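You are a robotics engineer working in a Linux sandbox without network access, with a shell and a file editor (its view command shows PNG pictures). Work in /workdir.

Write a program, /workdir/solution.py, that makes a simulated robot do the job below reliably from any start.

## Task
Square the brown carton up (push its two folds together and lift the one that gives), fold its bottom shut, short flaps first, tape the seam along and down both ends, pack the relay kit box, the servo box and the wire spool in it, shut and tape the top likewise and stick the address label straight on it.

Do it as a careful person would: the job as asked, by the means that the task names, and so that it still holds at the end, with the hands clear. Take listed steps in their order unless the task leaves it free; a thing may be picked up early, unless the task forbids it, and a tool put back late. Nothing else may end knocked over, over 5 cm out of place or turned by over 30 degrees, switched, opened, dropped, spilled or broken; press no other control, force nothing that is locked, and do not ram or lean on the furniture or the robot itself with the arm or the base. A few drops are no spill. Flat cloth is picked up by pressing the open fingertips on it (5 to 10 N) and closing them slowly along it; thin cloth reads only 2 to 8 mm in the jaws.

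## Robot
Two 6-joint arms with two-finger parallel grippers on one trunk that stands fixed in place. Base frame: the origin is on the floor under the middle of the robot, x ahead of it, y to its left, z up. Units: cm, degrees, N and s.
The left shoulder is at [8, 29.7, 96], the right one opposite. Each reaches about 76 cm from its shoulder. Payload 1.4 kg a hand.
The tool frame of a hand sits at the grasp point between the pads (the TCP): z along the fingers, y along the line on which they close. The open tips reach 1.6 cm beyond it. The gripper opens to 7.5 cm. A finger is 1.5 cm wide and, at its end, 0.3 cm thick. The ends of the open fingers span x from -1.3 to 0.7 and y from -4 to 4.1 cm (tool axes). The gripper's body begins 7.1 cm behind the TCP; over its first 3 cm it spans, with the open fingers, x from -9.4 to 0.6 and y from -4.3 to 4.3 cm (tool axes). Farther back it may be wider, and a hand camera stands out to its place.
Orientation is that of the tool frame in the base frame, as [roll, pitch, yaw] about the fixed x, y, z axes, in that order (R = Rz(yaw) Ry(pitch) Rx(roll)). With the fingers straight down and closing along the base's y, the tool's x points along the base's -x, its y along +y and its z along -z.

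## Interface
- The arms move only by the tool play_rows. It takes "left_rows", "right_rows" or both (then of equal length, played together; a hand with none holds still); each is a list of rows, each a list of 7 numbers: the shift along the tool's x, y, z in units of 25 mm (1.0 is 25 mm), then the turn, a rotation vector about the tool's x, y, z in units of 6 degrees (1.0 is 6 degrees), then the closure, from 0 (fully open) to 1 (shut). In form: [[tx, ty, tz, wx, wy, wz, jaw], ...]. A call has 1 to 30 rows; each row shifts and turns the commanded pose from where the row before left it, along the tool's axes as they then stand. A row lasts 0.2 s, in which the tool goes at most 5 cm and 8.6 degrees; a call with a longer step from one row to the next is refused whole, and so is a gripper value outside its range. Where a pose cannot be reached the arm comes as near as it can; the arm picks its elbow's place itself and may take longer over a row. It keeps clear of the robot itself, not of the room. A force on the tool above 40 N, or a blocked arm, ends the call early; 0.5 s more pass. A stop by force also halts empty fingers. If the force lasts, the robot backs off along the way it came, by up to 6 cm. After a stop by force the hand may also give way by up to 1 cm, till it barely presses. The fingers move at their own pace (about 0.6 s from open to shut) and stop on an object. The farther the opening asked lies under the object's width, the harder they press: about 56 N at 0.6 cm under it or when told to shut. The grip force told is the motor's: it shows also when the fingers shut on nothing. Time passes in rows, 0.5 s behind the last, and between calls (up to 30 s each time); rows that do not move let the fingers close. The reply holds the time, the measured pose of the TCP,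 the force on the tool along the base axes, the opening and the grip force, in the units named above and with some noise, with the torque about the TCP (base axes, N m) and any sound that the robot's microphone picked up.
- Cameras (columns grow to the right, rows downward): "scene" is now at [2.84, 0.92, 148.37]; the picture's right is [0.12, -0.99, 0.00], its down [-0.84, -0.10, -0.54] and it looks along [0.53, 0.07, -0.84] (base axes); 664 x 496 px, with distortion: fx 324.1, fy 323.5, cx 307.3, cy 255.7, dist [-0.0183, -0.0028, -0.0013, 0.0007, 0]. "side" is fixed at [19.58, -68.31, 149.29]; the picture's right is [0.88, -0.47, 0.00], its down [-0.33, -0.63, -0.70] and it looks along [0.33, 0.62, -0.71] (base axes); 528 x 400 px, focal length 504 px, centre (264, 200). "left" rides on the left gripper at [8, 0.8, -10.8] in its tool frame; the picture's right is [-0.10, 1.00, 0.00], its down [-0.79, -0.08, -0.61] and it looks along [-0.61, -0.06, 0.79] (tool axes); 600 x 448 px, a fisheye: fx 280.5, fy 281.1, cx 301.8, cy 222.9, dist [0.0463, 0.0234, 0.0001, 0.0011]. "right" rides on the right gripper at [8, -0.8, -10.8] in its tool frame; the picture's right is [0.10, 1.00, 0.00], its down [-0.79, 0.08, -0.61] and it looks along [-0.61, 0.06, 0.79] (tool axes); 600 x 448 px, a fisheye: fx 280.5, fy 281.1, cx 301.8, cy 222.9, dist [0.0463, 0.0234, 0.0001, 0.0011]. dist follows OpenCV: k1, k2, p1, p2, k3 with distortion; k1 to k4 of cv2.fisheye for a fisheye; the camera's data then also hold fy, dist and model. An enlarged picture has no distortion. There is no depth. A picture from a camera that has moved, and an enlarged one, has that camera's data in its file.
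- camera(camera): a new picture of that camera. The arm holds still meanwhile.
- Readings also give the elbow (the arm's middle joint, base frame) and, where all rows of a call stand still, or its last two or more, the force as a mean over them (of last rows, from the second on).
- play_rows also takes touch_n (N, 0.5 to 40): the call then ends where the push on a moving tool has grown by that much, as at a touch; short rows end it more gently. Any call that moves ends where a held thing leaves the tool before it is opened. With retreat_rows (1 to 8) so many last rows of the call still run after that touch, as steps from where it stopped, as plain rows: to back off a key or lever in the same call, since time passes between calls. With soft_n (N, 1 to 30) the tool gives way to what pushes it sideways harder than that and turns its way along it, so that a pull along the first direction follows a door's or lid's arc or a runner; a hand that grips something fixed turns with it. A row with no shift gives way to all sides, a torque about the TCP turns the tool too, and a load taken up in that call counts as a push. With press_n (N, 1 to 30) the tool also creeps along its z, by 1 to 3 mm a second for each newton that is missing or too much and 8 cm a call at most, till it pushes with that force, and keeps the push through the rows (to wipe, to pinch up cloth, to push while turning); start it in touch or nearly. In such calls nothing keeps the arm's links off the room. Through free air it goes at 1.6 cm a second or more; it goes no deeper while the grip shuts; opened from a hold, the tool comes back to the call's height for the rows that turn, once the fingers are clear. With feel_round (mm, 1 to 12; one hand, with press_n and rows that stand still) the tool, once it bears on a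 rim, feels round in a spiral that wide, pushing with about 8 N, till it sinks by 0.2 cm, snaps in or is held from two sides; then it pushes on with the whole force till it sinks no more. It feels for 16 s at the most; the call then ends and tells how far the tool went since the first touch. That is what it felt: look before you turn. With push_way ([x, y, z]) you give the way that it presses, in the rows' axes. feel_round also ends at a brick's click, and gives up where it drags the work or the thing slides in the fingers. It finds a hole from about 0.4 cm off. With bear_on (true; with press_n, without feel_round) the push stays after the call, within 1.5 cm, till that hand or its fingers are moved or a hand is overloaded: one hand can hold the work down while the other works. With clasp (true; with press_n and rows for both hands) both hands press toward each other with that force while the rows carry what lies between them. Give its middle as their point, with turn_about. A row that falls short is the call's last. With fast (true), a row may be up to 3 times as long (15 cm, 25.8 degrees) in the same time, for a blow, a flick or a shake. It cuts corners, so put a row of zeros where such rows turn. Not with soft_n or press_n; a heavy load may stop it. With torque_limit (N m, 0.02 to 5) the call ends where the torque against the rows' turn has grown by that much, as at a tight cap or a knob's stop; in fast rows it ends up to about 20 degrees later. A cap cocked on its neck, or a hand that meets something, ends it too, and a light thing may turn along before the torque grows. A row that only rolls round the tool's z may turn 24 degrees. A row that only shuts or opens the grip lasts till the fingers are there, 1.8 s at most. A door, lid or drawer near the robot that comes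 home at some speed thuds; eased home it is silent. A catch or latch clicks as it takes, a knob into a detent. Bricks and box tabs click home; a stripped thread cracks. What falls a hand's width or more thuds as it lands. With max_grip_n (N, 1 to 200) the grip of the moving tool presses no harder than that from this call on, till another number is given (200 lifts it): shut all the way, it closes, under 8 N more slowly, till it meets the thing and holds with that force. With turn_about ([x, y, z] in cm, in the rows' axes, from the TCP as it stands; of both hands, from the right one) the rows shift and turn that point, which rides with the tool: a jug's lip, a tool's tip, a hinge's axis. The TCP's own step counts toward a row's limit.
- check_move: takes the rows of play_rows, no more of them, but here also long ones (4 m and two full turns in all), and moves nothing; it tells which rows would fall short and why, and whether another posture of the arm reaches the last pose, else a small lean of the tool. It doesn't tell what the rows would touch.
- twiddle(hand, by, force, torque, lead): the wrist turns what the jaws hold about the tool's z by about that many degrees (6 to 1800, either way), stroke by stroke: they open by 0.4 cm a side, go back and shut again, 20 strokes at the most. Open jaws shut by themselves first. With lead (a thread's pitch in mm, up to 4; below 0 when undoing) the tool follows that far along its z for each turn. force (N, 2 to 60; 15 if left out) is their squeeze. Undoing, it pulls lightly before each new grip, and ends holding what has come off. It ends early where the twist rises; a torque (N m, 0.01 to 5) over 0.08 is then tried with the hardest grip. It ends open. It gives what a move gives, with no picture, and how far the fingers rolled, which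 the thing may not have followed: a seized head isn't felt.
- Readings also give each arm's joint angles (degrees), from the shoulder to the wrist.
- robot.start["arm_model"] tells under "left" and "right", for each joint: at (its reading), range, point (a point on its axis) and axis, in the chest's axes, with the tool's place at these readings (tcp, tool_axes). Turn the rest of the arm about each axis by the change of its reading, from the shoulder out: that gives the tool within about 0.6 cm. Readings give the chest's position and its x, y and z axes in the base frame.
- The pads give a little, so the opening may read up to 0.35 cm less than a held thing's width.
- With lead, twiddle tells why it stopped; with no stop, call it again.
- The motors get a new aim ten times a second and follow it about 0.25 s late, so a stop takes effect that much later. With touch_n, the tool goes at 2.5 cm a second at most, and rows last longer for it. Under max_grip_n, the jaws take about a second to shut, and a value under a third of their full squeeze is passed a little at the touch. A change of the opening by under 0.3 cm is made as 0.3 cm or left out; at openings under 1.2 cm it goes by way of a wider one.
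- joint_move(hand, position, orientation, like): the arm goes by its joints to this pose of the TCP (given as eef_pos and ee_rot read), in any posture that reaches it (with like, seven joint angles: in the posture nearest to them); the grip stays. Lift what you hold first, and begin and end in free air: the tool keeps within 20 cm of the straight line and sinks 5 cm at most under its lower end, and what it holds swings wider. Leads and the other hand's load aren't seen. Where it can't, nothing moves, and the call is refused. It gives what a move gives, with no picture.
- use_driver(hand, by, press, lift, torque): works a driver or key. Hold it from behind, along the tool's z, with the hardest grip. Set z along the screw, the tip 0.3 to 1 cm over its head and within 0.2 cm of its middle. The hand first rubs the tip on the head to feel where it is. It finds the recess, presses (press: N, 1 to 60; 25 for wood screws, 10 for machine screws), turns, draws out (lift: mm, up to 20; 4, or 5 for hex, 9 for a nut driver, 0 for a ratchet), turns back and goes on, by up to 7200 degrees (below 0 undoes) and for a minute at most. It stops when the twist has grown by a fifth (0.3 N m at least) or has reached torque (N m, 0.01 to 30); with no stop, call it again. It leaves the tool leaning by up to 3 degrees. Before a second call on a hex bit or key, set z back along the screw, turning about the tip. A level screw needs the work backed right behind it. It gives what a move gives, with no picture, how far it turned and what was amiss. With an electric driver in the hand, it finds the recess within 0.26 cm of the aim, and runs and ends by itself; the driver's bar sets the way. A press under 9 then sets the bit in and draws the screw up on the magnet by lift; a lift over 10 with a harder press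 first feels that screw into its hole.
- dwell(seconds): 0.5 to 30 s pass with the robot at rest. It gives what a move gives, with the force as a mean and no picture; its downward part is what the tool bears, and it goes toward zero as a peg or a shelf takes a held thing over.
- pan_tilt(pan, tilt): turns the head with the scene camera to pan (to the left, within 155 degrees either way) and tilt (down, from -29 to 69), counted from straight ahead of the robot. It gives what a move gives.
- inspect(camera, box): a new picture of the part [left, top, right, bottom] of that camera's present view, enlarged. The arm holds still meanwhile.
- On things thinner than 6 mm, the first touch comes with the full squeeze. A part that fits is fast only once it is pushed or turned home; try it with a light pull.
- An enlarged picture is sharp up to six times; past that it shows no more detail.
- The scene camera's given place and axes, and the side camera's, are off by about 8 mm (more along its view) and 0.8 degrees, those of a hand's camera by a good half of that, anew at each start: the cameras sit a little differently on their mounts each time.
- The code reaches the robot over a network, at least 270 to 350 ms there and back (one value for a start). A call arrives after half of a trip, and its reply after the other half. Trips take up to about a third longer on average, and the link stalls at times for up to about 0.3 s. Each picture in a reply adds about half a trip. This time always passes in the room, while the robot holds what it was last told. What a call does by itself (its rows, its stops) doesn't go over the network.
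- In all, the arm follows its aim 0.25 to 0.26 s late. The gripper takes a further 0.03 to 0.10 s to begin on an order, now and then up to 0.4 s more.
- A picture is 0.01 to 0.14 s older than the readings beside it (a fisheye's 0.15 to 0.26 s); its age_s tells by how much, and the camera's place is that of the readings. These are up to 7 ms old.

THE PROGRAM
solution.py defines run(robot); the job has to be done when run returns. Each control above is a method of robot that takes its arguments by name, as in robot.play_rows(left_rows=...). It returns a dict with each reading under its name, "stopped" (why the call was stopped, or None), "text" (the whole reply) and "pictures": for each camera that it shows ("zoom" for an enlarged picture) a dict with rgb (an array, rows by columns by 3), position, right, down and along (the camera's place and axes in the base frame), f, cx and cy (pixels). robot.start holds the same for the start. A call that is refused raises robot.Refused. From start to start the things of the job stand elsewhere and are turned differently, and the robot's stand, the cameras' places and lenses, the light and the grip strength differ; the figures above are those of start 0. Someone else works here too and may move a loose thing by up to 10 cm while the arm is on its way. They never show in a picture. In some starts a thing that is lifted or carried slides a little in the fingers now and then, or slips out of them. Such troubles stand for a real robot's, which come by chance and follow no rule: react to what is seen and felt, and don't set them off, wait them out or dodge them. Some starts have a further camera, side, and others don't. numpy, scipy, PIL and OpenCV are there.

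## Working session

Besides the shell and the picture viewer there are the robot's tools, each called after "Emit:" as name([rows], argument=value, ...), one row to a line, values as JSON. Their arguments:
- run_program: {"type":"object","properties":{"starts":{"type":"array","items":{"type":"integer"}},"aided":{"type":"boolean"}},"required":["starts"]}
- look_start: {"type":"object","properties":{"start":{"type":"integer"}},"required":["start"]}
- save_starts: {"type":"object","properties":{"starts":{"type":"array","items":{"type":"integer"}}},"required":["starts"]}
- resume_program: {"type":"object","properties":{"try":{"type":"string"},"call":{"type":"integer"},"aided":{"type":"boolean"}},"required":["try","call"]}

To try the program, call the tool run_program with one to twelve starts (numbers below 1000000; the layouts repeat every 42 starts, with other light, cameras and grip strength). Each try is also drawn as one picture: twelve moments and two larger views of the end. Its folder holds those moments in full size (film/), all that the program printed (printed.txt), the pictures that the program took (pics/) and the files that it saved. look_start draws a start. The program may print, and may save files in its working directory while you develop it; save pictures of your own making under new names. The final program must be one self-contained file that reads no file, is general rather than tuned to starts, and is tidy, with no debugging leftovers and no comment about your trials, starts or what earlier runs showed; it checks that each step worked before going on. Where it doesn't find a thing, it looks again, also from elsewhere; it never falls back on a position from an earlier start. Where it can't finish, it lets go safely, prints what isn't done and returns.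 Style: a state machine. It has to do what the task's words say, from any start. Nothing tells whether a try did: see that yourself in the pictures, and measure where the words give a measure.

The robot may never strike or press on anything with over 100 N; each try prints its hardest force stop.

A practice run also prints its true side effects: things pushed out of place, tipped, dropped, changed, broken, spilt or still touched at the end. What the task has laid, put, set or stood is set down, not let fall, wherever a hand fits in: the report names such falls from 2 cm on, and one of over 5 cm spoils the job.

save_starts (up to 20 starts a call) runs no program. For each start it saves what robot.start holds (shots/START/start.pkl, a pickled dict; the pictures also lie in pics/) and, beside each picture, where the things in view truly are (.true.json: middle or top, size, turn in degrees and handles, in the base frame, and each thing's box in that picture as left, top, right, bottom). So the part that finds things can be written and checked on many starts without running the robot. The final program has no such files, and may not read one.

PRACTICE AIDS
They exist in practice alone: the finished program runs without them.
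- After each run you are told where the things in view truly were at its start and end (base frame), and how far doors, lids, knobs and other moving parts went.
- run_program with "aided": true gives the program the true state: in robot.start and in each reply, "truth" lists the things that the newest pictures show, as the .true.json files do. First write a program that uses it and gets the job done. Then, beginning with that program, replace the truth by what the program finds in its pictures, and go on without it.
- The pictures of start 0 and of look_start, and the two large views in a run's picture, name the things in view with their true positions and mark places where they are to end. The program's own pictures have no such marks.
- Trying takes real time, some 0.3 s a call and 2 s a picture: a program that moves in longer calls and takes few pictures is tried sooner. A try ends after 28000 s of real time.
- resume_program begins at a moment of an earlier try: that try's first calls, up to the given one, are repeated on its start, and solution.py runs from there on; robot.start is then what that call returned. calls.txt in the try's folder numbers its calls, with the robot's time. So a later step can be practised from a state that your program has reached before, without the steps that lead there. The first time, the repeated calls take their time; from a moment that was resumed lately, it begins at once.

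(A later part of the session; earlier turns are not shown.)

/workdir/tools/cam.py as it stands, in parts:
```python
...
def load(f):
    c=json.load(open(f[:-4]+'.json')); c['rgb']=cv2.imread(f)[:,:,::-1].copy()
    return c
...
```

```bash
cd /workdir; cat src/h_tools.py src/i_eyes.py; cat dev/harness.py
```

```text
# ---------------------------------------------------------------- planning the work with the gun, the goods and the label

Grip = namedtuple('Grip', 'at R')                       # the tool's pose in the axes of the thing that it holds
WORK_GRIP = Grip(vec(2.9, 0, -0.2), pointing(180, 110))
ROLLER, GUN_MIDDLE, GUN_WEIGHT = vec(23.2, -4.57, 0), vec(12.1, 0.7, 0), 4.2
GUN_BALLS = np.array([(x, 0, 0, 2) for x in (-4.5, -1.5)] + [(12.9 + 3 * cos(a), 1.45 + 3 * sin(a), 0, 2.9) for a in range(0, 360, 60)]
                     + [(19.4, -2.4, 0, 2.6), (23.2, -4.6, 1.5, 1.3), (23.2, -4.6, -1.5, 1.3)])
FAR_WALL, FIRST_STRETCH, NEAR_WALL, CUTTING = 92, 78, 27, 56        # how steeply the gun points down
TAPE_DOWN = 5.5                                         # how far the roller runs down each end
GUN_COURSE = [(15.5, 5, FAR_WALL), (15.5, -TAPE_DOWN, FAR_WALL), (12, -TAPE_DOWN, FAR_WALL), (12, 1.2, FAR_WALL),
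              (3, 1.2, FIRST_STRETCH), (-2, 1.2, 52), (-7, 1.2, NEAR_WALL), (-12.5, 1.2, NEAR_WALL),
              (-12, -TAPE_DOWN - 0.5, NEAR_WALL), (-12, -TAPE_DOWN - 0.5, CUTTING), (-16, -1, CUTTING), (-16, 6, CUTTING)]
SLOTS = {'relay kit box': (1.8, 4.1), 'servo box': (3.2, 4.3), SPOOL: (3.6, 3.8)}
FLOOR, LET_GO = 2 * BOARD, 0.9
LABEL_BITE, LABEL_SIDE = 1.7, 2.8
LABEL_BALLS = np.array([(x, y, z, 2.5) for x in (-2, 2) for y, z in ((0, 4), (-1, 7), (-3, 10))])
LAYING = [(-1.8, 10, 22), (-1.8, 6, 22), (-3, 4, 24), (-3.7, 2, 26), (-3.95, 0.3, 28), (-3.95, 0.9, 28), (-8, 1.5, 28), (-12, 6, 28)]


def in_tool(grip, points):
    """Points or balls of a held thing in the tool's axes."""
    return np.concatenate([(points[..., :3] - grip.at) @ grip.R, points[..., 3:]], -1)


def gun_grasp(place, grip, lift=0.0):
    return placed(grip.at + (GUN_HEIGHT + lift) * Z, place), rz(place[2]) @ grip.R


def backed(pose, distance):
    return pose[0] - distance * pose[1][..., 2], pose[1]


def laden(pose, grip, share=1.0):
    """The pose to command while the right hand bears a share of the gun's weight."""
    return pressing(RIGHT, pose, share * GUN_WEIGHT * Z, in_tool(grip, GUN_MIDDLE))


def one_course(hand, poses, cost=0.0, opening=0.0, load=()):
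    return Courses(hand, np.array([[p for p, _ in poses]]), np.array([[R for _, R in poses]]), cost, opening, load)


def plan_gun_grasp(room, carton, place, grip):
    grasp = gun_grasp(place, grip)
    poses = [backed(grasp, 7), grasp, gun_grasp(place, grip, 7)]
    return one_course(RIGHT, poses, opening=6).clear(room.boxes('gun') + [carton.hull()], part=BEYOND_FINGERS).best()


def plan_gun_move(room, carton, place, goal):
    """The right hand takes the lying gun, with its camera toward the tail, and lays it down elsewhere."""
    goal = vec(*goal[:2], place[2] + wrap(goal[2] - place[2]))
    boxes, plans = room.boxes('gun') + [carton.hull()], []
    for pitch in (90, 80, 70, 60, 50):
        grip = Grip(vec(2.6, 0, -0.3), pointing(0, pitch))
        carried = [gun_grasp(place + share * (goal - place), grip, 3) for share in np.linspace(0, 1, 5)]
        ends = gun_grasp(place, grip), gun_grasp(goal, grip)
        course = one_course(RIGHT, [backed(ends[0], 7), ends[0], *carried, ends[1], backed(ends[1], 7)],
                            (90 - pitch) / 80, 6, in_tool(grip, GUN_BALLS))
        plan = course.clear(boxes[1:], slice(1, -1)).best()
        plans.append(plan and plan._replace(goal=grip))
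    return top(plans)


def plan_gun_parking(room, carton):
    """Where the gun is to lie so that the hand can take it the way it is used, and how it gets there."""
    place = room.places['gun']
    roll = placed(ROLL, place)[:2]
    x, y, angle = grid((0, -5, -10, -15), (0, 5, -5, -10), np.r_[20:111:10, -20:-111:-10])
    goals = [np.r_[roll + (x[k], y[k]) - (rz(place[2] + angle[k]) @ ROLL)[:2], place[2] + angle[k]]
             for k in np.argsort(np.hypot(x, y) * 8 + np.abs(angle) + 40 * (angle < 0))]

    def plan(goal):
        grasp = room.on_table(placed(ROLL, goal)) > 5 and plan_gun_grasp(room, carton, goal, WORK_GRIP)
        return weakest(grasp, lambda: plan_gun_move(room, carton, place, goal))

    return first_good(goals, plan, 1.5, 200)[0]


def gun_pose(carton, x, y, z, steepness, roller=ROLLER):
    """The tool's pose with the gun's roller at a point counted from the middle of the carton's top."""
    R = carton.R @ ry(steepness) @ rx(90) @ WORK_GRIP.R
    return carton.on_top(x, y, z) - R @ in_tool(WORK_GRIP, roller), R


def plan_tape(room, carton):
    """The gun's course over the seam; the left hand first straddles the seam, then holds the carton at its side."""
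    shut, boxes = carton.folded(WALLS, 90), room.boxes('gun')
    gun = one_course(RIGHT, [gun_pose(shut, x, 0, z, e) for x, z, e in GUN_COURSE], 0, 2.2, in_tool(WORK_GRIP, GUN_BALLS))
    gun = gun.clear(boxes).best()
    if not gun:
        return None
    x, yaw, pitch = grid((-6.3, -7), range(15, 46, 5), range(25, 61, 5))
    R = (shut.R @ pointing(-yaw, pitch))[:, None]
    tips = shut.on_top(0, 0) + x[:, None, None] * shut.R[:, 0] + vec(7, 3, 0.3)[:, None] * Z
    straddle = Courses(LEFT, tips - R @ TIP, R, yaw / 150 + np.abs(pitch - 35) / 100, 7.5)
    straddle.clear(carton.folded(LONG, 50).panels([4, 6]), [0], BEYOND_FINGERS, slack=0.5)
    x, yaw, pitch, roll = grid((-6, -3, 0), range(40, 91, 10), range(20, 51, 5), range(-60, 1, 20))
    R = (shut.R @ pointing(-yaw, pitch, roll))[:, None]
    tips = shut.on_top(0, 6) + x[:, None, None] * shut.R[:, 0] + vec(3, 0.3)[:, None] * Z
    aside = Courses(LEFT, tips - R @ TIP, R, np.abs(pitch - 35) / 100)
    holds = []
    for courses, others in ((straddle, gun.balls[:5]), (aside, gun.balls[4:])):
        plans = courses.clear(boxes + [shut.hull()], part=BEYOND_FINGERS).ranked(40)
        apart = [ball_gap(plan.balls[-1], others).min() for plan in plans]
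        holds.append(top(plan._replace(score=min(plan.score, room)) for plan, room in zip(plans, apart) if room > 0))
    if all(holds):
        return Plan(min(gun.score, *[hold.score for hold in holds]), {LEFT: holds[0].poses[LEFT] + holds[1].poses[LEFT], **gun.poses})


def item_balls(name):
    half = ITEMS[name][1]
    if name == SPOOL:
        return np.array([(1.1 * cos(a), 1.1 * sin(a), 0, 1.6) for a in range(0, 360, 60)])
    return np.c_[CUBE[::2] * (half - half[2]) * vec(1, 1, 0), [half[2]] * 4]


def packed_boxes(carton):
    return [Box(carton.at(*place[:2], FLOOR - DEPTH / 2 + ITEMS[name][1][2]), ITEMS[name][1], carton.R @ rz(place[2]))
            for name, place in carton.contents.items()]


def item_grip(name, lean, spin=0, off=0.0):
    return Grip(rz(spin) @ vec(-off, 0, ITEMS[name][1][2] - 0.3), rz(spin) @ ry(lean) @ DOWN)


def grip_width(name, grip):
    return 2 * np.abs(grip.R[:, 1]) @ ITEMS[name][1]


def plan_pick(room, carton, name, hand, grip, place=None, tilts=(0, -10, 10)):
    """From above a thing down to it and up again; a hand that is a little tilted rights the thing as it grips."""
    place = room.places[name] if place is None else place
    yaw, tilt = grid(range(0, 360, 15) if name == SPOOL else place[2] + vec(0, 180), tilts)
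    R = (rz(yaw) @ grip.R @ rx(tilt))[:, None]
    p = placed((ITEMS[name][1][2] + vec(0, 0, 5)[:, None]) * Z, place) + (rz(yaw) @ grip.at)[:, None] - vec(5, 0, 0)[:, None] * R[..., 2]
    boxes = room.boxes(name) + (carton.panels() if carton else [])
    courses = Courses(hand, p, R, np.abs(tilt) / 15, 7.5)
    return courses.clear(boxes[1:], weight=1.5).clear(boxes[:1], part=BEYOND_FINGERS).best()


def plan_put(room, carton, name, hand, grip):
    """From above the carton down to a free slot on its floor; the goal is that slot.

    The hand leans back, so that its camera passes the flaps, and tilts off the wall, which its finger may nudge."""
    half = ITEMS[name][1]
    end, side, entry, tilt, nod, drop = (a[:, None] for a in grid((1, -1), (1, -1), (-16, -8, 0, 8, 16), (0, 7, 14), (0, 7, 14), (0, 0.6, 1.1)))
    x, y = end * SLOTS[name][0], side * SLOTS[name][1]
    slant = entry + (side * tilt - entry) * vec(0, 0.2, 0.4, 0.7, 1, 1)
    turned = carton.R @ rx(slant) @ rz(90 + 90 * end) @ ry(nod)
    low = vec(DEPTH + FLAP + 2, 15, 12, 9, 5, FLOOR) + drop * vec(0, 0, 0, 0, 0, 1) - DEPTH / 2
    local = np.stack([x + end * vec(0.8, 0.8, 0.8, 0.5, 0, 0), y * vec(0, 0, 0, 0.1, 1, 1) + sin(slant) * vec(4, 4, 6, 6, 0, 0),
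                      low + np.abs(turned[..., 2, :]) @ half], -1)
    cost = nod / 40 + drop / 4 + np.abs(tilt - 12) / 30 + np.abs(entry - side * tilt) / 200
    courses = Courses(hand, carton.centre + local @ carton.R.T + turned @ grip.at, turned @ grip.R,
                      cost[:, 0], 2 * half[1] + LET_GO, in_tool(grip, item_balls(name)))
    courses.clear(carton.panels(range(8), 6), slice(4)).clear(carton.panels([1, 3, 5, 7], 6), slice(4, 6), slack=1.2)
    courses.clear(carton.panels([0, 2, 4, 6], 6), slice(4, 6), slack=2.4)
    plan = courses.clear(packed_boxes(carton), [5], weight=2).clear(room.boxes(name)[1:]).best(1.5)
    return plan and plan._replace(goal=np.r_[x[plan.number], y[plan.number], 0])


def packing_picks(room, carton, name, hand):
    """The picks whose grips may do for packing; their goals are those grips."""
    grips = [item_grip(name, lean, 0, SLOTS[SPOOL][0] - SLOTS[name][0]) for lean in (20, 15, 10, 5, 0)]
    picks = [top([plan_pick(room, carton, name, hand, grip)], grip) for grip in grips]
    return [pick for pick in picks if pick and pick.score > 0.6]


def plan_item(room, carton, name, hand):
    """The pick whose grip suits the putting down best."""
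    return top(weakest(pick, lambda: plan_put(room, carton, name, hand, pick.goal)) for pick in packing_picks(room, carton, name, hand))


def plan_shift(room, carton, name, packer):
    """Takes a thing by any grip to a spot where it lies better for packing; the goal is that grip and that spot."""
    grips = [item_grip(name, lean, spin) for lean in range(-50, 31, 10) for spin in ((0, 90) if name == 'servo box' else (0,))]
    picks = [top([plan_pick(room, carton, name, hand, grip)], grip) for hand in HANDS for grip in grips]
    picks = sorted(filter(None, picks), key=lambda pick: grip_width(name, pick.goal) / 2 - pick.score - pick.goal.R[2, 0])[:4]
    radius, bearing, yaw = grid(range(26, 46, 4), range(-100, 101, 8), (90, 60, 120, 30, 150, 0))
    spots = np.c_[shoulder_base(packer)[:2] + radius[:, None] * rz(bearing)[:, :2, 0], bearing + yaw]
    balls = np.c_[spots[:, :2], TABLE + 2 + 0 * yaw, 5 + 0 * yaw]
    free = np.minimum(gap(balls[:, None], room.boxes(name)[1:] + [carton.hull(), PLATE]), room.on_table(balls[:, :3]) - 4)
    cost = np.abs(radius - 35) / 4 + np.abs(yaw - 90) / 40 - np.minimum(free, 6)
    cost += np.linalg.norm(spots[:, :2] - room.places[name][:2], axis=1) / 10

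    def plan(spot):
        again = plan_pick(room, carton, name, packer, item_grip(name, 10), spot, [0])
        return again and top(top([weakest(pick, lambda: again, lambda: plan_pick(room, carton, name, *pick.poses, pick.goal, spot, [0]))],
                                 (pick.goal, spot)) for pick in picks)

    return picks and first_good([spots[k] for k in np.argsort(cost) if free[k] > 0.5], plan, min(1.2, picks[0].score), 150)[1]


def plan_peel(room, carton, roll):
    """The left hand takes the label by its free end and lifts it off the feeder."""
    place, pitch = room.places['label'], vec(22, 27, 32, 17)
    R = pointing(place[2], pitch, roll)[:, None]
    way = np.array([(-5.5, 0, 1.5), (-2.7, 0, 0), (0, 0, 0), (-1, 0, 1), (-4, 0, 4), (-7, 0, 9)])
    tips = placed(way + vec(LABEL_BITE - LABEL[0], 0, FEED_HEIGHT - 0.2), place)
    courses = Courses(LEFT, tips - R @ TIP, R, np.abs(pitch - 22) / 30, 5)
    return courses.clear(room.boxes() + [carton.hull()], part=BEYOND_FINGERS).best()


def plan_stick(room, carton, roll):
    """The left hand lays the label along the carton's top, where the right fingertip pins it."""
    boxes, plans = room.boxes() + [carton.hull()], []
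    yaw, pitch = grid(range(-30, 121, 15), range(35, 81, 15))
    R = pointing(yaw, pitch)[:, None]
    for y in (LABEL_SIDE, -LABEL_SIDE):
        lay = one_course(LEFT, [tip_at(carton.on_top(x, y, z), carton.R @ pointing(0, slope, roll)) for x, z, slope in LAYING], 0, 1.2)
        tips = np.array([carton.on_top(4, y, z) for z in (5, 5, 5, 5, 4, 0.3, 0.3, 5)])
        pin = Courses(RIGHT, tips - R @ TIP, R, (80 - pitch) / 200)
        plans.append(best_pair(*[courses.clear(boxes, part=BEYOND_FINGERS) for courses in (lay, pin)], 12))
    return top(plans)


def plan_label(room, carton):
    """The peeling whose grip suits the sticking best; the goal is the hand's roll."""
    return top(top([weakest(plan_peel(room, carton, roll), lambda: plan_stick(room, carton, roll))], roll) for roll in (90, -90))


class Eyes:
    """Takes pictures with the head camera and the hand cameras."""

    def __init__(self, robot, arms):
        self.robot, self.arms = robot, arms
        self.mount, self.grey, self.view = np.zeros(6), None, None

    def _shot(self, picture):
        balls = np.vstack([self.arms.balls(hand) for hand in HANDS])
        return Shot(picture, self.mount, self.grey, balls + vec(0, 0, 0, 0.8))

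    def turn_head(self, pan, tilt):
        self.robot.pan_tilt(pan=float(pan), tilt=float(np.clip(tilt, 30, 68)))
        self.view = self._shot(self.robot.camera(camera='scene')['pictures']['scene'])
        self.grey = self.view.grey
        return self.view

    def calibrate(self):
        """Looks round, finds how the camera sits on its mount and returns the pictures."""
        shots = [self.turn_head(pan, tilt) for pan, tilt in ((0, 57), (0, 36), (32, 62), (-32, 62))]
        self.mount = find_mount(shots, shots[0].free)
        return [shot.mounted(self.mount) for shot in shots]

    def close_up(self, point, radius):
        """An enlarged picture of what lies within the radius of a point."""
        way = unit(point - self.view.origin)
        if way @ self.view.axes[2] < cos(16):
            self.turn_head(heading(way), np.degrees(np.arcsin(-way[2])))
        middle, half = self.view.pixels(point), radius * self.view.scale(point) * vec(1.33, 1)
        box = np.clip([middle - half, middle + half], 0, (self.view.width, self.view.height))
        return self._shot(self.robot.inspect(camera='scene', box=[int(v) for v in box.ravel()])['pictures']['zoom'])

    def from_hand(self, hand):
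        return Shot(self.robot.camera(camera=hand)['pictures'][hand])




# ================================================================ DEV HARNESS (not part of the final program)
import os, glob, pickle, copyreg, time, traceback
np.set_printoptions(precision=1, suppress=True, linewidth=200, legacy='1.25')
def startno():
    m = re.search(r'start(\d+)', os.getcwd()); return int(m.group(1)) if m else 0
def sig(r): return np.r_[r['time_s'] / 5, r['left_eef_pos'], r['right_eef_pos'], r['left_grip_width'], r['right_grip_width']]
def dump(c): return c and (c.place, c.tilt, c.corner, c.flaps, c.contents)
def show(c): return '%s t%d c%.0f f%s' % (c.place, c.tilt, c.corner, c.flaps.round().astype(int))
class Spy:
    def __init__(s, robot): s.robot, s.start, s.Refused, s.n, s.truth, s.fresh, s.heard = robot, robot.start, robot.Refused, 0, {}, {}, []
    def __getattr__(s, name):
        def call(**k):
            s.n += 1; r = getattr(s.robot, name)(**k)
            if r.get('pictures'):
                s.fresh = {t['name']: t for t in r.get('truth') or []}; s.truth.update(s.fresh)
                for kind, pic in r['pictures'].items(): s.job.log(kind, pic)
            if r.get('stopped') and 'touch' not in r['stopped'] and 'as was asked' not in r['stopped']: print('  STOP@%d' % s.n, r['stopped'][:110])
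            if 'out of reach' in r['text'] or 'would meet' in r['text']: print('  SHORT@%d' % s.n, [l for l in r['text'].split('\n') if 'reach' in l or 'meet' in l][0][:140])
            s.heard += [l[7:] for l in r['text'].split('\n') if l.startswith('heard')]
            return r
        return call
NAMES = ['brown carton' + (' %s wall' % w if w != 'front' else '') for w in ('front', 'right', 'back', 'left')] + \
        ['brown carton %s %s flap' % (w, e) for e in ('bottom', 'top') for w in ('front', 'right', 'back', 'left')]
def true_carton(T, expected, flipped):
    have = [k for k in range(12) if NAMES[k] in T and 'centre' in T[NAMES[k]]]
    if len(have) < 2: return None
    P = np.array([T[NAMES[k]]['centre'] for k in have]); old = expected.other_end().flaps if flipped else expected.flaps
    fl = [T[NAMES[k]]['now'] if k in have else None for k in range(4, 12)]
    fl = [f if f is not None else (fl[(k + 2) % 4 + k // 4 * 4] or old[k]) for k, f in enumerate(fl)]
    cs = [180 - T[n]['now'] if 'back' in n else T[n]['now'] for n in NAMES[1:4] if n in T]
    corner = cs[0] if cs else expected.corner
    best = None
    for tilt in (0, 90, -90, 180):
        M = Carton(vec(0, 0, 0), tilt, corner, fl).middles[have]; a, b = M - M.mean(0), P - P.mean(0)
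        h = np.degrees(np.arctan2((a[:, 0] * b[:, 1] - a[:, 1] * b[:, 0]).sum(), (a[:, :2] * b[:, :2]).sum()))
        t = P.mean(0) - rz(h) @ M.mean(0); e = np.abs(M @ rz(h).T + [t[0], t[1], 0] - P).mean()
        if best is None or e < best[0]: best = (e, Carton(vec(t[0], t[1], h), tilt, corner, fl))
    c = best[1].other_end() if flipped else best[1]
    if best[0] > .3: print('   (truth misfit %.1f)' % best[0])
    if c.tilt == 0: return c.facing(expected.place[2])
    if c.tilt == -expected.tilt: c = Carton(c.place + vec(0, 0, 180), -c.tilt, c.corner, c.flaps[[2, 3, 0, 1, 6, 7, 4, 5]])
    return c.but(place=vec(*c.place[:2], expected.place[2] + wrap(c.place[2] - expected.place[2])))
class DevJob(Job):
    def log(s, kind, pic):
        pic = dict(pic); pic['rgb'] = cv2.imencode('.jpg', pic['rgb'], [1, 95])[1]
        with open('looks.pkl', 'ab') as f:
            pickle.dump(('hand' if kind in HANDS else kind, s.machine.state, pic, s.eyes.mount, s.eyes.grey, np.vstack([s.arms.balls(h) for h in HANDS]), dict(s.room.places),
                         {h: s.arms.pose(h) for h in HANDS}, dump(s.carton), s.robot.fresh, dict(n=s.robot.n, cam=kind, aim=dict(s.arms.aim), opening={h: s.arms.opening(h) for h in HANDS}, bottom_done=s.bottom_done,
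                         held={h: (v.name, tuple(v.grip), v.place) for h, v in s.held.items()})), f)
    def look(s, *guesses):
        before = s.carton
        Job.look(s, *guesses)
        t = true_carton(s.robot.fresh, s.carton, s.bottom_done)
        if VERBOSE and np.abs(before.points - s.carton.points).max() > .6: print('  see', show(s.carton), 'off', s.carton.place - before.place)
        if t is not None and np.abs(t.points - s.carton.points)[:4].max() > .8: print('  TRUE', show(t), 'seen', show(s.carton))
    def save(s):
        s.arms.play({LEFT: [s.arms.aim[LEFT]]})
        d = {k: v for k, v in s.__dict__.items() if k not in ('robot', 'arms', 'eyes', 'room', 'carton', 'held', 'machine')}
        v = s.eyes.view
        with open('state4.pkl', 'ab') as f:
            pickle.dump((sig(s.arms.reply), d, dump(s.carton), s.room.__dict__, (s.arms.aim, s.arms.jaw, s.arms.load, s.arms.astray), (s.eyes.mount, s.eyes.grey, v and v.picture), s.robot.n,
                         {h: (v.name, tuple(v.grip), v.place) for h, v in s.held.items()}, s.machine.state), f)
    def restore(s):
        for f in sorted(glob.glob('/workdir/runs/*_start%d/state4.pkl' % startno()))[::-1]:
            with open(f, 'rb') as fh:
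                while True:
                    try: e = pickle.load(fh)
                    except EOFError: break
                    if np.abs(e[0] - sig(s.robot.start)).max() < .5:
                        s.__dict__.update(e[1]); s.carton = e[2] and Carton(*e[2]); s.room.__dict__.update(e[3])
                        s.arms.aim, s.arms.jaw, s.arms.load, s.arms.astray = e[4]; s.eyes.mount, s.eyes.grey, pic = e[5]; s.eyes.view = pic and s.eyes._shot(pic); s.robot.n = e[6]
                        s.held = {h: Held(v[0], Grip(*v[1]), v[2]) for h, v in e[7].items()}; s.machine.state = e[8]
                        return True
        print('NO SAVED STATE')
def run(robot):
    spy = Spy(robot); spy.job = job = DevJob(spy); job.machine = m = Machine(job)
    if robot.start['time_s'] > 0: job.restore(); RESUMED(job)
    stop = lambda: STOP_AT in (m.state, (m.state, job.bottom_done))
    try:
        while m.state and not stop() and sum(m.failures.values()) <= MAX_FAILS:
            job.save(); print('%s @%d t=%d' % (m.state, spy.n, job.arms.reply['time_s']), *spy.heard); spy.heard.clear()
            m.step()
    except Exception: print(traceback.format_exc()[-900:])
    job.save(); print('end %s @%d t=%d' % (m.state, spy.n, job.arms.reply['time_s']), *spy.heard)
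    if QUIET: robot.pan_tilt(pan=150, tilt=-25)
VERBOSE, STOP_AT, MAX_FAILS, QUIET = True, 'never', 0.9, False
RESUMED = lambda job: None
```

```bash
cd /workdir; ls runs | tail -20; ls runs/058_start11; sed -n 160,240p runs/058_start11/calls.txt; cat runs/058_start11/printed.txt
```

```text
050_start7
050_start9
051_start18
051_start21
051_start27
051_start31
051_start40
051_start9
052_start0
052_start11
052_start18
053_start11
053_start53
054_start0
054_start11
055_start0
055_start11
056_start11
057_start11
058_start11
calls.txt
film
film.png
looks.pkl
pics
printed.txt
solution.py
state4.pkl
160 476.5 s play_rows
161 477.0 s inspect
162 483.0 s play_rows
163 483.4 s camera
164 486.1 s play_rows
165 488.2 s play_rows
166 490.3 s play_rows
167 491.8 s play_rows
168 492.9 s play_rows
169 500.0 s play_rows
170 501.8 s play_rows
171 502.9 s play_rows
172 503.2 s camera
173 505.1 s pan_tilt
174 505.4 s camera
175 506.0 s inspect
176 510.5 s play_rows
177 512.2 s pan_tilt
178 512.6 s camera
179 513.2 s inspect
180 517.3 s play_rows
181 523.6 s play_rows
182 524.0 s inspect
183 527.4 s play_rows
184 528.9 s play_rows
185 532.4 s play_rows
186 535.1 s play_rows
187 536.6 s play_rows
188 537.7 s play_rows
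189 538.8 s play_rows
190 540.0 s play_rows
191 541.1 s play_rows
192 542.4 s play_rows
193 543.5 s play_rows
194 544.6 s play_rows
195 545.6 s play_rows
196 548.3 s play_rows
197 551.3 s play_rows
198 555.8 s play_rows
199 558.8 s play_rows
200 562.3 s play_rows
201 567.6 s play_rows
202 572.5 s play_rows
203 573.8 s play_rows
204 575.0 s play_rows
205 576.4 s play_rows
206 577.6 s play_rows
207 578.9 s play_rows
208 580.2 s play_rows
209 581.5 s play_rows
210 582.8 s play_rows
211 584.0 s play_rows
212 586.1 s play_rows
213 588.6 s play_rows
214 591.7 s play_rows
215 594.7 s play_rows
216 596.8 s play_rows
217 598.9 s play_rows
218 601.0 s play_rows
219 603.9 s play_rows
220 606.1 s play_rows
221 609.4 s play_rows
222 613.7 s play_rows
223 621.5 s play_rows
224 625.9 s play_rows
225 627.8 s play_rows
226 630.7 s play_rows
227 632.5 s play_rows
228 634.4 s play_rows
229 640.3 s play_rows
230 640.7 s inspect
231 646.5 s play_rows
232 653.7 s play_rows
233 654.0 s inspect
234 657.6 s play_rows
235 663.6 s play_rows
236 666.0 s play_rows
237 671.1 s play_rows
238 671.5 s inspect
239 681.1 s play_rows
240 681.4 s inspect
fold_long @120 t=353
  see [ 41.  -12.  -51.5] t0 c89 f[54 92  1 91  0  0  0  0] off [ 0.   0.  -4.5]
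[0. 4. 0.][2.  2.  1.2][1.8 2.  1.1][0.7 3.4 1.7][-0.9  5.8  2.8][-2.   6.8  3.9][-1.6  5.7  4.8][0.4 3.9 0.4][ 1.5  3.2 -1.4][ 1.5  3.8 -1.7][ 0.4  6.8 -0.9]  see [ 40.6 -12.3 -50.9] t0 c89 f[52 91 53 90  0  0  0  0] off [-0.4 -0.3  0.6]
fold_long @149 t=446
fetch_gun @150 t=447
tape @170 t=492
  see [ 41.8 -12.6 -49.4] t0 c89 f[ 89  83  91 129   0   0   0   0] off [ 1.2 -0.3  1.5]
turn_over @233 t=646 rip rip rip rip snap, rip snap
  see [ 44.1  -8.9 -87.5] t0 c89 f[ 90  90  89 116   0   0   0   0] off [0.1 0.1 1.5]
  see [ 44.8  -8.9 -90.5] t-90 c89 f[ 90  90  89 116   0   0   0   0] off [ 0.7 -0.  -3. ]
stand_up @249 t=707
  see [ 39.2  -5.4 -95.2] t0 c90 f[  2   1   2   2  89  90  90 116] off [ 1.2  0.6 -3. ]
pick @259 t=737
shift @263 t=741
pick @274 t=770
  see [  37.9   -1.4 -132. ] t0 c91 f[  2   0   2   2  89  90  90 116] off [-0.1 -1.4 -3. ]
put @292 t=812
  see [  38.8   -1.8 -135.9] t0 c91 f[  2   2   2   2  89  90  90 116] off [ 0.9 -0.5 -3.9]
pick @304 t=843
put @313 t=861
  see [  38.    -1.1 -139.8] t0 c91 f[  2   2  -1   2  89  90  90 116] off [-0.8  0.7 -3.9]
pick @327 t=898
put @336 t=914
  see [  37.9   -0.1 -144.3] t0 c91 f[  0   0  -1   2  89  90  90 116] off [-0.1  1.  -4.5]
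pick @350 t=948
fold_short @351 t=950
  STOP@355 stopped in row 2 (right hand): the held thing left the tool; the commanded pose is now the measured one
  see [  37.9   -0.1 -144.3] t0 c91 f[ -2  91   0  77  89  90  90 116] off [0. 0. 0.]
fold_short: a short flap springs back too far
end fold_short @364 t=1012
```

```bash
cd /workdir; d=$(ls -d runs/046*); ls $d; grep -n "def run" $d/solution.py; sed -n "$(grep -n 'def run' $d/solution.py | tail -1 | cut -d: -f1),\$p" $d/solution.py; cat $d/printed.txt | head -80
```

```text
calls.txt
film
film.png
pics
printed.txt
solution.py
state2.pkl
3:def run(robot):
def run(robot):
    b=Dev(robot); c,a,d=A(46.6,-14,86.6),Z,-rz(-43)@X; psi=heading(-d); w=np.cross(Z,-d); top=A(c[0],c[1],92.1)
    L=lambda P:A((P-top)@d,(P-top)@w,P[2]-92.1); M=lambda:L(gmeas(b)[0])
    def rep(tag,pic=False):
        b.truth(tag,('side',)); g=gtrue(b); m=gmeas(b)
        print('    true',g and (L(g[0]),g[1:]),'meas',L(m[0]),m[1:],b.reply['right_force'])
        if pic: b.zoom('side',m[0]+[0,0,1],14)
    def C(s,z,e,f=(0,0,0)):  # measured coordinates
        return gcmd(top+s*d+[0,0,z]+1.0*w,psi+2,e-3,f)
    def G(*a,**k): b.line('right',C(*a),**k)
    G(-14,-4,92,7*d,step=.5); rep('press'); s0=M()[0]
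    G(s0,-1.5,92,7*d,step=.5); rep('up'); s0=M()[0]; z=-1.5
    for k in range(15):
        z+=.3; G(s0,z,92,5*d,step=.5); print(round(z,1),M())
        if M()[0]>s0+1.6: break
    s,_,z=M(); G(s+.5,z,90,[0,0,-6],step=.5); rep('down',1); z=M()[2]
    G(-3,z,80,[0,0,-7],step=.7); rep('top'); b.zoom('side',top-10.8*d-[0,0,3],7)
    R=pointing(psi-35,35); P=top+6.3*d
    b.line('left',tip_at(P+[0,0,.5],R),step=.5); b.line('left',tip_at(P+[0,0,3],R),step=.5)
    R2=pointing(psi-50,25,-40); P2=top+6*d+6*w
    b.line('left',tip_at(P2+[0,0,3],R2),step=1.,jaw=1); b.line('left',pressing('left',tip_at(P2+[0,0,.5],R2),[0,0,-15]),step=.5); rep('side')
    G(7,z+1,30,[0,0,-8],step=.7); rep('top'); s=7; z0=M()[2]
    for k in range(15):
        s+=.5; G(s,z0,30,[0,0,-8],step=.5); print(s,M())
        if M()[2]<z0-.8: break
    s,_,z=M(); G(s,z0-2.6,30,step=.5); rep('off')
    G(s,z0-2.8,30,-7*d,step=.5); rep('wall',1); s=M()[0]
    G(s,z0-7,30,-7*d,step=.5); rep('wall',1)
    for e in (36,42,48,54):
        G(s,z0-7,e,-5*d,step=.5); rep('cut%d'%e)
    b.shift('right',6*d+[0,0,4],step=1); b.shift('right',[0,0,8]); b.line('left',tip_at(P2+[0,0,.5],R2),step=.5); b.shift('left',[0,0,5])
    b.env['carton']=Box(c+[0,0,-3.5],[10.9,7.9,9.2],rz(psi))
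    b.travel('left',tip_at(A(32,28,101),pointing(-20,60)))
    b.travel('right',gun(A(50,-42,88),-30,60))
    b.zoom('scene',top-[0,0,3],17)
press bbf:87 fbf:90 lbf:91 lw:90 rbf:91 c [ 46.6 -14.   86.6] ax [0. 0. 1.] L 137 Lz -0.00
    true (array([-12.17,   0.35,  -4.42]), (-42, 92, 0)) meas [-13.84   1.08  -4.01] (-40, 89, 0) [9.9, -3.8, -1.2]
  | heard: rip
up bbf:89 fbf:90 lbf:91 lw:90 rbf:91 c [ 46.4 -13.6  86.9] ax [-0.02  0.02  1.  ] L 137 Lz -0.03
    true (array([-11.85,  -0.07,  -1.94]), (-42, 92, 1)) meas [-13.28   0.79  -1.55] (-40, 89, 0) [-6.3, -1.3, -9.3]
-1.2 [-13.33   0.93  -1.45]
-0.9 [-13.35   0.95  -1.1 ]
  | heard: rip
-0.6 [-13.3    1.06  -0.66]
-0.3 [-13.28   1.03  -0.15]
0.0 [-13.26   1.05   0.1 ]
0.3 [-13.27   1.01   0.57]
  | heard: rip
0.6 [-13.11   1.12   0.99]
0.9 [-8.85  0.63  1.28]
  | heard: rip
down bbf:89 fbf:90 lbf:92 lw:90 rbf:92 c [ 46.6 -13.9  86.6] ax [0. 0. 1.] L 136 Lz 0.00
    true (array([-4.03, -0.09,  1.15]), (-41, 94, 0)) meas [-6.17  0.65  1.24] (-40, 91, 0) [5.0, -2.2, 8.5]
  | heard: rip, rip
top bbf:89 btf:4 fbf:90 lbf:92 lw:90 rbf:92 C [41.6, -19.1, 86.6]
    true (array([-1.75,  0.94,  1.22]), (-43, 79, -1)) meas [-3.61  1.66  1.87] (-41, 76, -1) [4.8, -0.1, 8.8]
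side bbf:90 btf:2 fbf:90 lbf:90 lw:90 rbf:92 c [ 46.8 -13.8  86.6] ax [0. 0. 1.] L 137 Lz 0.00
    true (array([-1.7 ,  0.78,  1.12]), (-42, 79, -1)) meas [-3.61  1.54  1.82] (-41, 76, -1) [1.7, -1.4, 7.0]
  | heard: rip
top bbf:90 fbf:90 lbf:90 lw:90 rbf:92 c [ 46.8 -13.8  86.6] ax [0. 0. 1.] L 137 Lz 0.00
    true (array([ 6.36, -0.57,  1.36]), (-43, 25, 1)) meas [6.4  0.61 2.8 ] (-41, 25, 1) [1.4, -4.1, 3.4]
  | heard: rip
7.5 [7.17 0.73 2.85]
8.0 [7.7  0.74 2.82]
8.5 [8.21 0.76 2.81]
  | heard: rip
9.0 [8.76 0.77 2.82]
9.5 [9.23 0.72 2.78]
10.0 [9.53 0.66 2.79]
10.5 [10.15  0.69  2.78]
11.0 [12.87  1.27 -0.05]
off bbf:90 fbf:90 lbf:90 lw:89 rbf:92 c [ 46.8 -13.8  86.6] ax [0. 0. 1.] L 137 Lz 0.00
    true (array([13.61,  0.26, -2.03]), (-42, 29, -1)) meas [13.32  1.19 -0.18] (-41, 28, 0) [-0.3, -1.0, -0.3]
wall bbf:90 fbf:90 lbf:90 lw:90 rbf:92 c [ 46.8 -13.8  86.6] ax [0. 0. 1.] L 137 Lz 0.00
    true (array([12.11, -1.19, -1.28]), (-45, 27, 0)) meas [11.43 -0.43  0.8 ] (-44, 25, 1) [-2.4, 1.7, -0.7]
  | heard: rip
wall bbf:90 fbf:90 lbf:90 lw:90 rbf:92 c [ 47.6 -14.   86.6] ax [0. 0. 1.] L 140 Lz 0.00
    true (array([11.27, -0.99, -6.01]), (-44, 29, 0)) meas [10.56 -0.21 -3.87] (-43, 26, 1) [-5.2, 2.5, 0.3]
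cut36 bbf:90 fbf:90 lbf:90 lw:90 rbf:92 c [ 47.6 -14.   86.6] ax [0. 0. 1.] L 140 Lz 0.00
    true (array([11.27, -0.71, -5.91]), (-44, 34, 0)) meas [10.4   0.17 -3.72] (-43, 32, 0) [-2.1, 2.8, -8.9]
cut42 bbf:90 fbf:90 lbf:90 lw:90 rbf:92 c [ 47.6 -14.   86.6] ax [0. 0. 1.] L 140 Lz 0.00
    true (array([11.09, -0.67, -5.53]), (-44, 39, 0)) meas [10.17  0.21 -3.55] (-43, 37, 0) [-3.1, 3.2, -8.6]
cut48 bbf:90 fbf:90 lbf:90 lw:90 rbf:92 c [ 47.7 -14.   86.6] ax [0. 0. 1.] L 140 Lz 0.00
    true (array([11.31, -0.63, -5.55]), (-44, 45, 0)) meas [ 9.96  0.2  -3.54] (-43, 43, 0) [-2.6, 2.9, -9.3]
  | heard: snap
cut54 bbf:90 fbf:90 lbf:90 lw:90 rbf:92 c [ 47.7 -14.   86.6] ax [0. 0. 1.] L 140 Lz 0.00
    true (array([11.33, -0.51, -5.49]), (-45, 51, 0)) meas [ 9.89  0.33 -3.6 ] (-43, 49, 0) [-3.7, 2.7, -9.2]
```

```bash
cd /workdir; grep -n -A12 "def gtrue" dev/*.py | head -40; grep -n -A10 "def truth" dev/lib1.py; python3 - <<'E'
import pickle
f=open('runs/058_start11/looks.pkl','rb'); L=[]
while True:
    try: L.append(pickle.load(f))
    except EOFError: break
for i in (8,9,10,11,12,13):
    e=L[i]; print(i,e[0],e[1],e[10]['n'],list(e[9].keys()))
for k,v in L[8][9].items():
    if 'gun' in k or 'tape' in k: print(v)
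E
cat tools/build.py
```

```text
dev/ex.py:36:def gtrue(b):
dev/ex.py-37-    t=b.T.get('red tape gun')
dev/ex.py-38-    if not t: return None
dev/ex.py-39-    d=np.array(t['centre'])-t['handles'][0]; e=np.degrees(np.arctan2(-d[2],np.hypot(d[0],d[1])))+10.8
dev/ex.py-40-    return np.array(t['handles'][0])+gunG(t['yaw'],e)@A(23.45,-2.2,0),t['yaw'],round(e),t['tilt']
dev/ex.py-41-def gmeas(b):
dev/ex.py-42-    p,R=b.pose('right'); G=R@gripR().T; return p+R@ROLLER,round(heading(np.cross(Z,G[:,2]))),round(np.degrees(np.arctan2(-G[2,0],G[2,1]))),round(np.degrees(np.arcsin(G[2,2])))
dev/ex.py-43-def get_gun(b):
dev/ex.py-44-    h='right'; roll=A(49.1,-43.6,76.6); P=lambda yaw:(roll+rz(yaw)@A(-9.2,-3.2,0),pointing(yaw,90))
dev/ex.py-45-    p,R=P(2); b.travel(h,(p+[0,0,6],R),jaw=.2); b.line(h,(p,R),step=1.5); b.grip(h,1)
dev/ex.py-46-    b.line(h,*[(P(y)[0]+[0,0,.5],P(y)[1]) for y in (2,20,40,57)],step=1.5); b.line(h,P(57)); b.grip(h,.2); b.shift(h,[0,0,8])
dev/ex.py-47-    for k in ('roll','handle','nose'): b.env.pop(k)
dev/ex.py-48-    b.truth('turned',('scene','side'),quiet=True); t=b.T.get('red tape gun',dict(yaw=53,handles=[[44.5,-55.2,76.9]])); G=rz(t['yaw']+4); p=np.array(t['handles'][0])+G@[2.8,-.3,-.2]; R=G@gripR()
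--
dev/ex.py:84:def gtrue(b):
dev/ex.py-85-    t=b.T.get('red tape gun')
dev/ex.py-86-    if not t: return None
dev/ex.py-87-    H=np.array(t['handles'][0]); d=np.array(t['centre'])-H; G0=b.pose('right')[1]@gripR().T
dev/ex.py-88-    def res(v):
dev/ex.py-89-        G=turn(v)@G0; hd=A(cos(t['yaw']),sin(t['yaw']),0)
dev/ex.py-90-        return np.r_[(G@A(9.4,1.8,0)-d)/.05,(G[2,2]-cos(t['tilt']))/.006,np.cross(hd,G[:,0])[2]/.006,v/10]
dev/ex.py-91-    G=turn(optimize.least_squares(res,np.zeros(3)).x)@G0
dev/ex.py-92-    return H+G@A(23.45,-2.94,0),round(heading(np.cross(Z,G[:,2]))),round(np.degrees(np.arctan2(-G[2,0],G[2,1]))),round(np.degrees(np.arcsin(G[2,2])))
dev/ex.py-93-
dev/ex.py-94-def put_gun(b,yaw=57,H=(44.5,-55.2,76.9)):
dev/ex.py-95-    h='right'; G=rz(yaw); p=A(*H)+G@[2.8,-.3,-.2]; R=G@gripR(); up=lambda z,W=4.2:pressing(h,(p+[0,0,z],R),[0,0,W],COG)
dev/ex.py-96-    b.travel(h,up(9)); b.line(h,up(2.5),step=1.); b.line(h,up(0,2),up(-.2,0),step=.4); b.show('gun down',h); b.grip(h,.2); b.load[h]=(); b.line(h,(p-8*R[:,2],R),step=1.5)
8 hand tape 174 ['brown carton', 'relay kit box', 'servo box', 'wire spool', 'address label', 'red tape gun', 'brown carton right bottom flap', 'brown carton back bottom flap', 'brown carton front bottom flap', 'brown carton right wall', 'brown carton back wall', 'brown carton left bottom flap', 'brown carton right top flap', 'leaflet', 'brown carton left wall', 'brown carton back top flap']
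9 scene tape 176 ['brown carton', 'relay kit box', 'servo box', 'wire spool', 'address label', 'red tape gun', 'brown carton right bottom flap', 'brown carton back bottom flap', 'brown carton front bottom flap', 'brown carton right wall', 'brown carton back wall', 'brown carton left bottom flap', 'brown carton right top flap', 'leaflet', 'brown carton left wall', 'brown carton back top flap']
10 zoom tape 177 ['brown carton', 'relay kit box', 'servo box', 'wire spool', 'address label', 'red tape gun', 'brown carton right bottom flap', 'brown carton back bottom flap', 'brown carton front bottom flap', 'brown carton right wall', 'brown carton back wall', 'brown carton left bottom flap', 'brown carton right top flap', 'leaflet', 'brown carton left wall', 'brown carton back top flap']
11 scene tape 180 ['brown carton', 'relay kit box', 'servo box', 'wire spool', 'address label', 'brown carton left bottom flap', 'red tape gun', 'brown carton back bottom flap', 'brown carton front bottom flap', 'brown carton left wall', 'brown carton back wall', 'brown carton right bottom flap', 'brown carton left top flap', 'brown carton right wall', 'brown carton back top flap', 'brown carton front top flap']
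12 zoom tape 181 ['brown carton', 'relay kit box', 'servo box', 'wire spool', 'address label', 'brown carton left bottom flap', 'red tape gun', 'brown carton back bottom flap', 'brown carton front bottom flap', 'brown carton left wall', 'brown carton back wall', 'brown carton right bottom flap', 'brown carton left top flap', 'brown carton right wall', 'brown carton back top flap', 'brown carton front top flap']
13 zoom tape 184 ['brown carton', 'relay kit box', 'brown carton inside', 'servo box', 'wire spool', 'address label', 'brown carton left bottom flap', 'brown carton back bottom flap', 'brown carton left wall', 'brown carton front bottom flap', 'red tape gun', 'brown carton back wall', 'brown carton right bottom flap', 'brown carton left top flap', 'brown carton back top flap', 'brown carton right wall']
{'name': 'red tape gun', 'centre': [53.6, -29.3, 111.0], 'size': [30.7, 12.5, 5.8], 'yaw': 140.0, 'tilt': 89, 'foot_top_z': [95.0, 127.0], 'handles': [[53.3, -28.6, 120.5]]}
"""build.py -> dev/prog.py;  build.py final -> solution.py;  build.py dev 'python code' -> solution.py with the harness"""
import glob,sys
s=''.join(open(f).read() for f in sorted(glob.glob('/workdir/src/*.py'))).rstrip()+'\n'
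open('/workdir/dev/prog.py','w').write(s)
if sys.argv[1:2]==['final']: open('/workdir/solution.py','w').write(s)
if sys.argv[1:2]==['dev']: open('/workdir/solution.py','w').write(s+open('/workdir/dev/harness.py').read()+'\n'.join(open(a).read() if a.endswith('.py') else a for a in sys.argv[2:])+'\n')
print(len(s.split('\n')),'lines')
```

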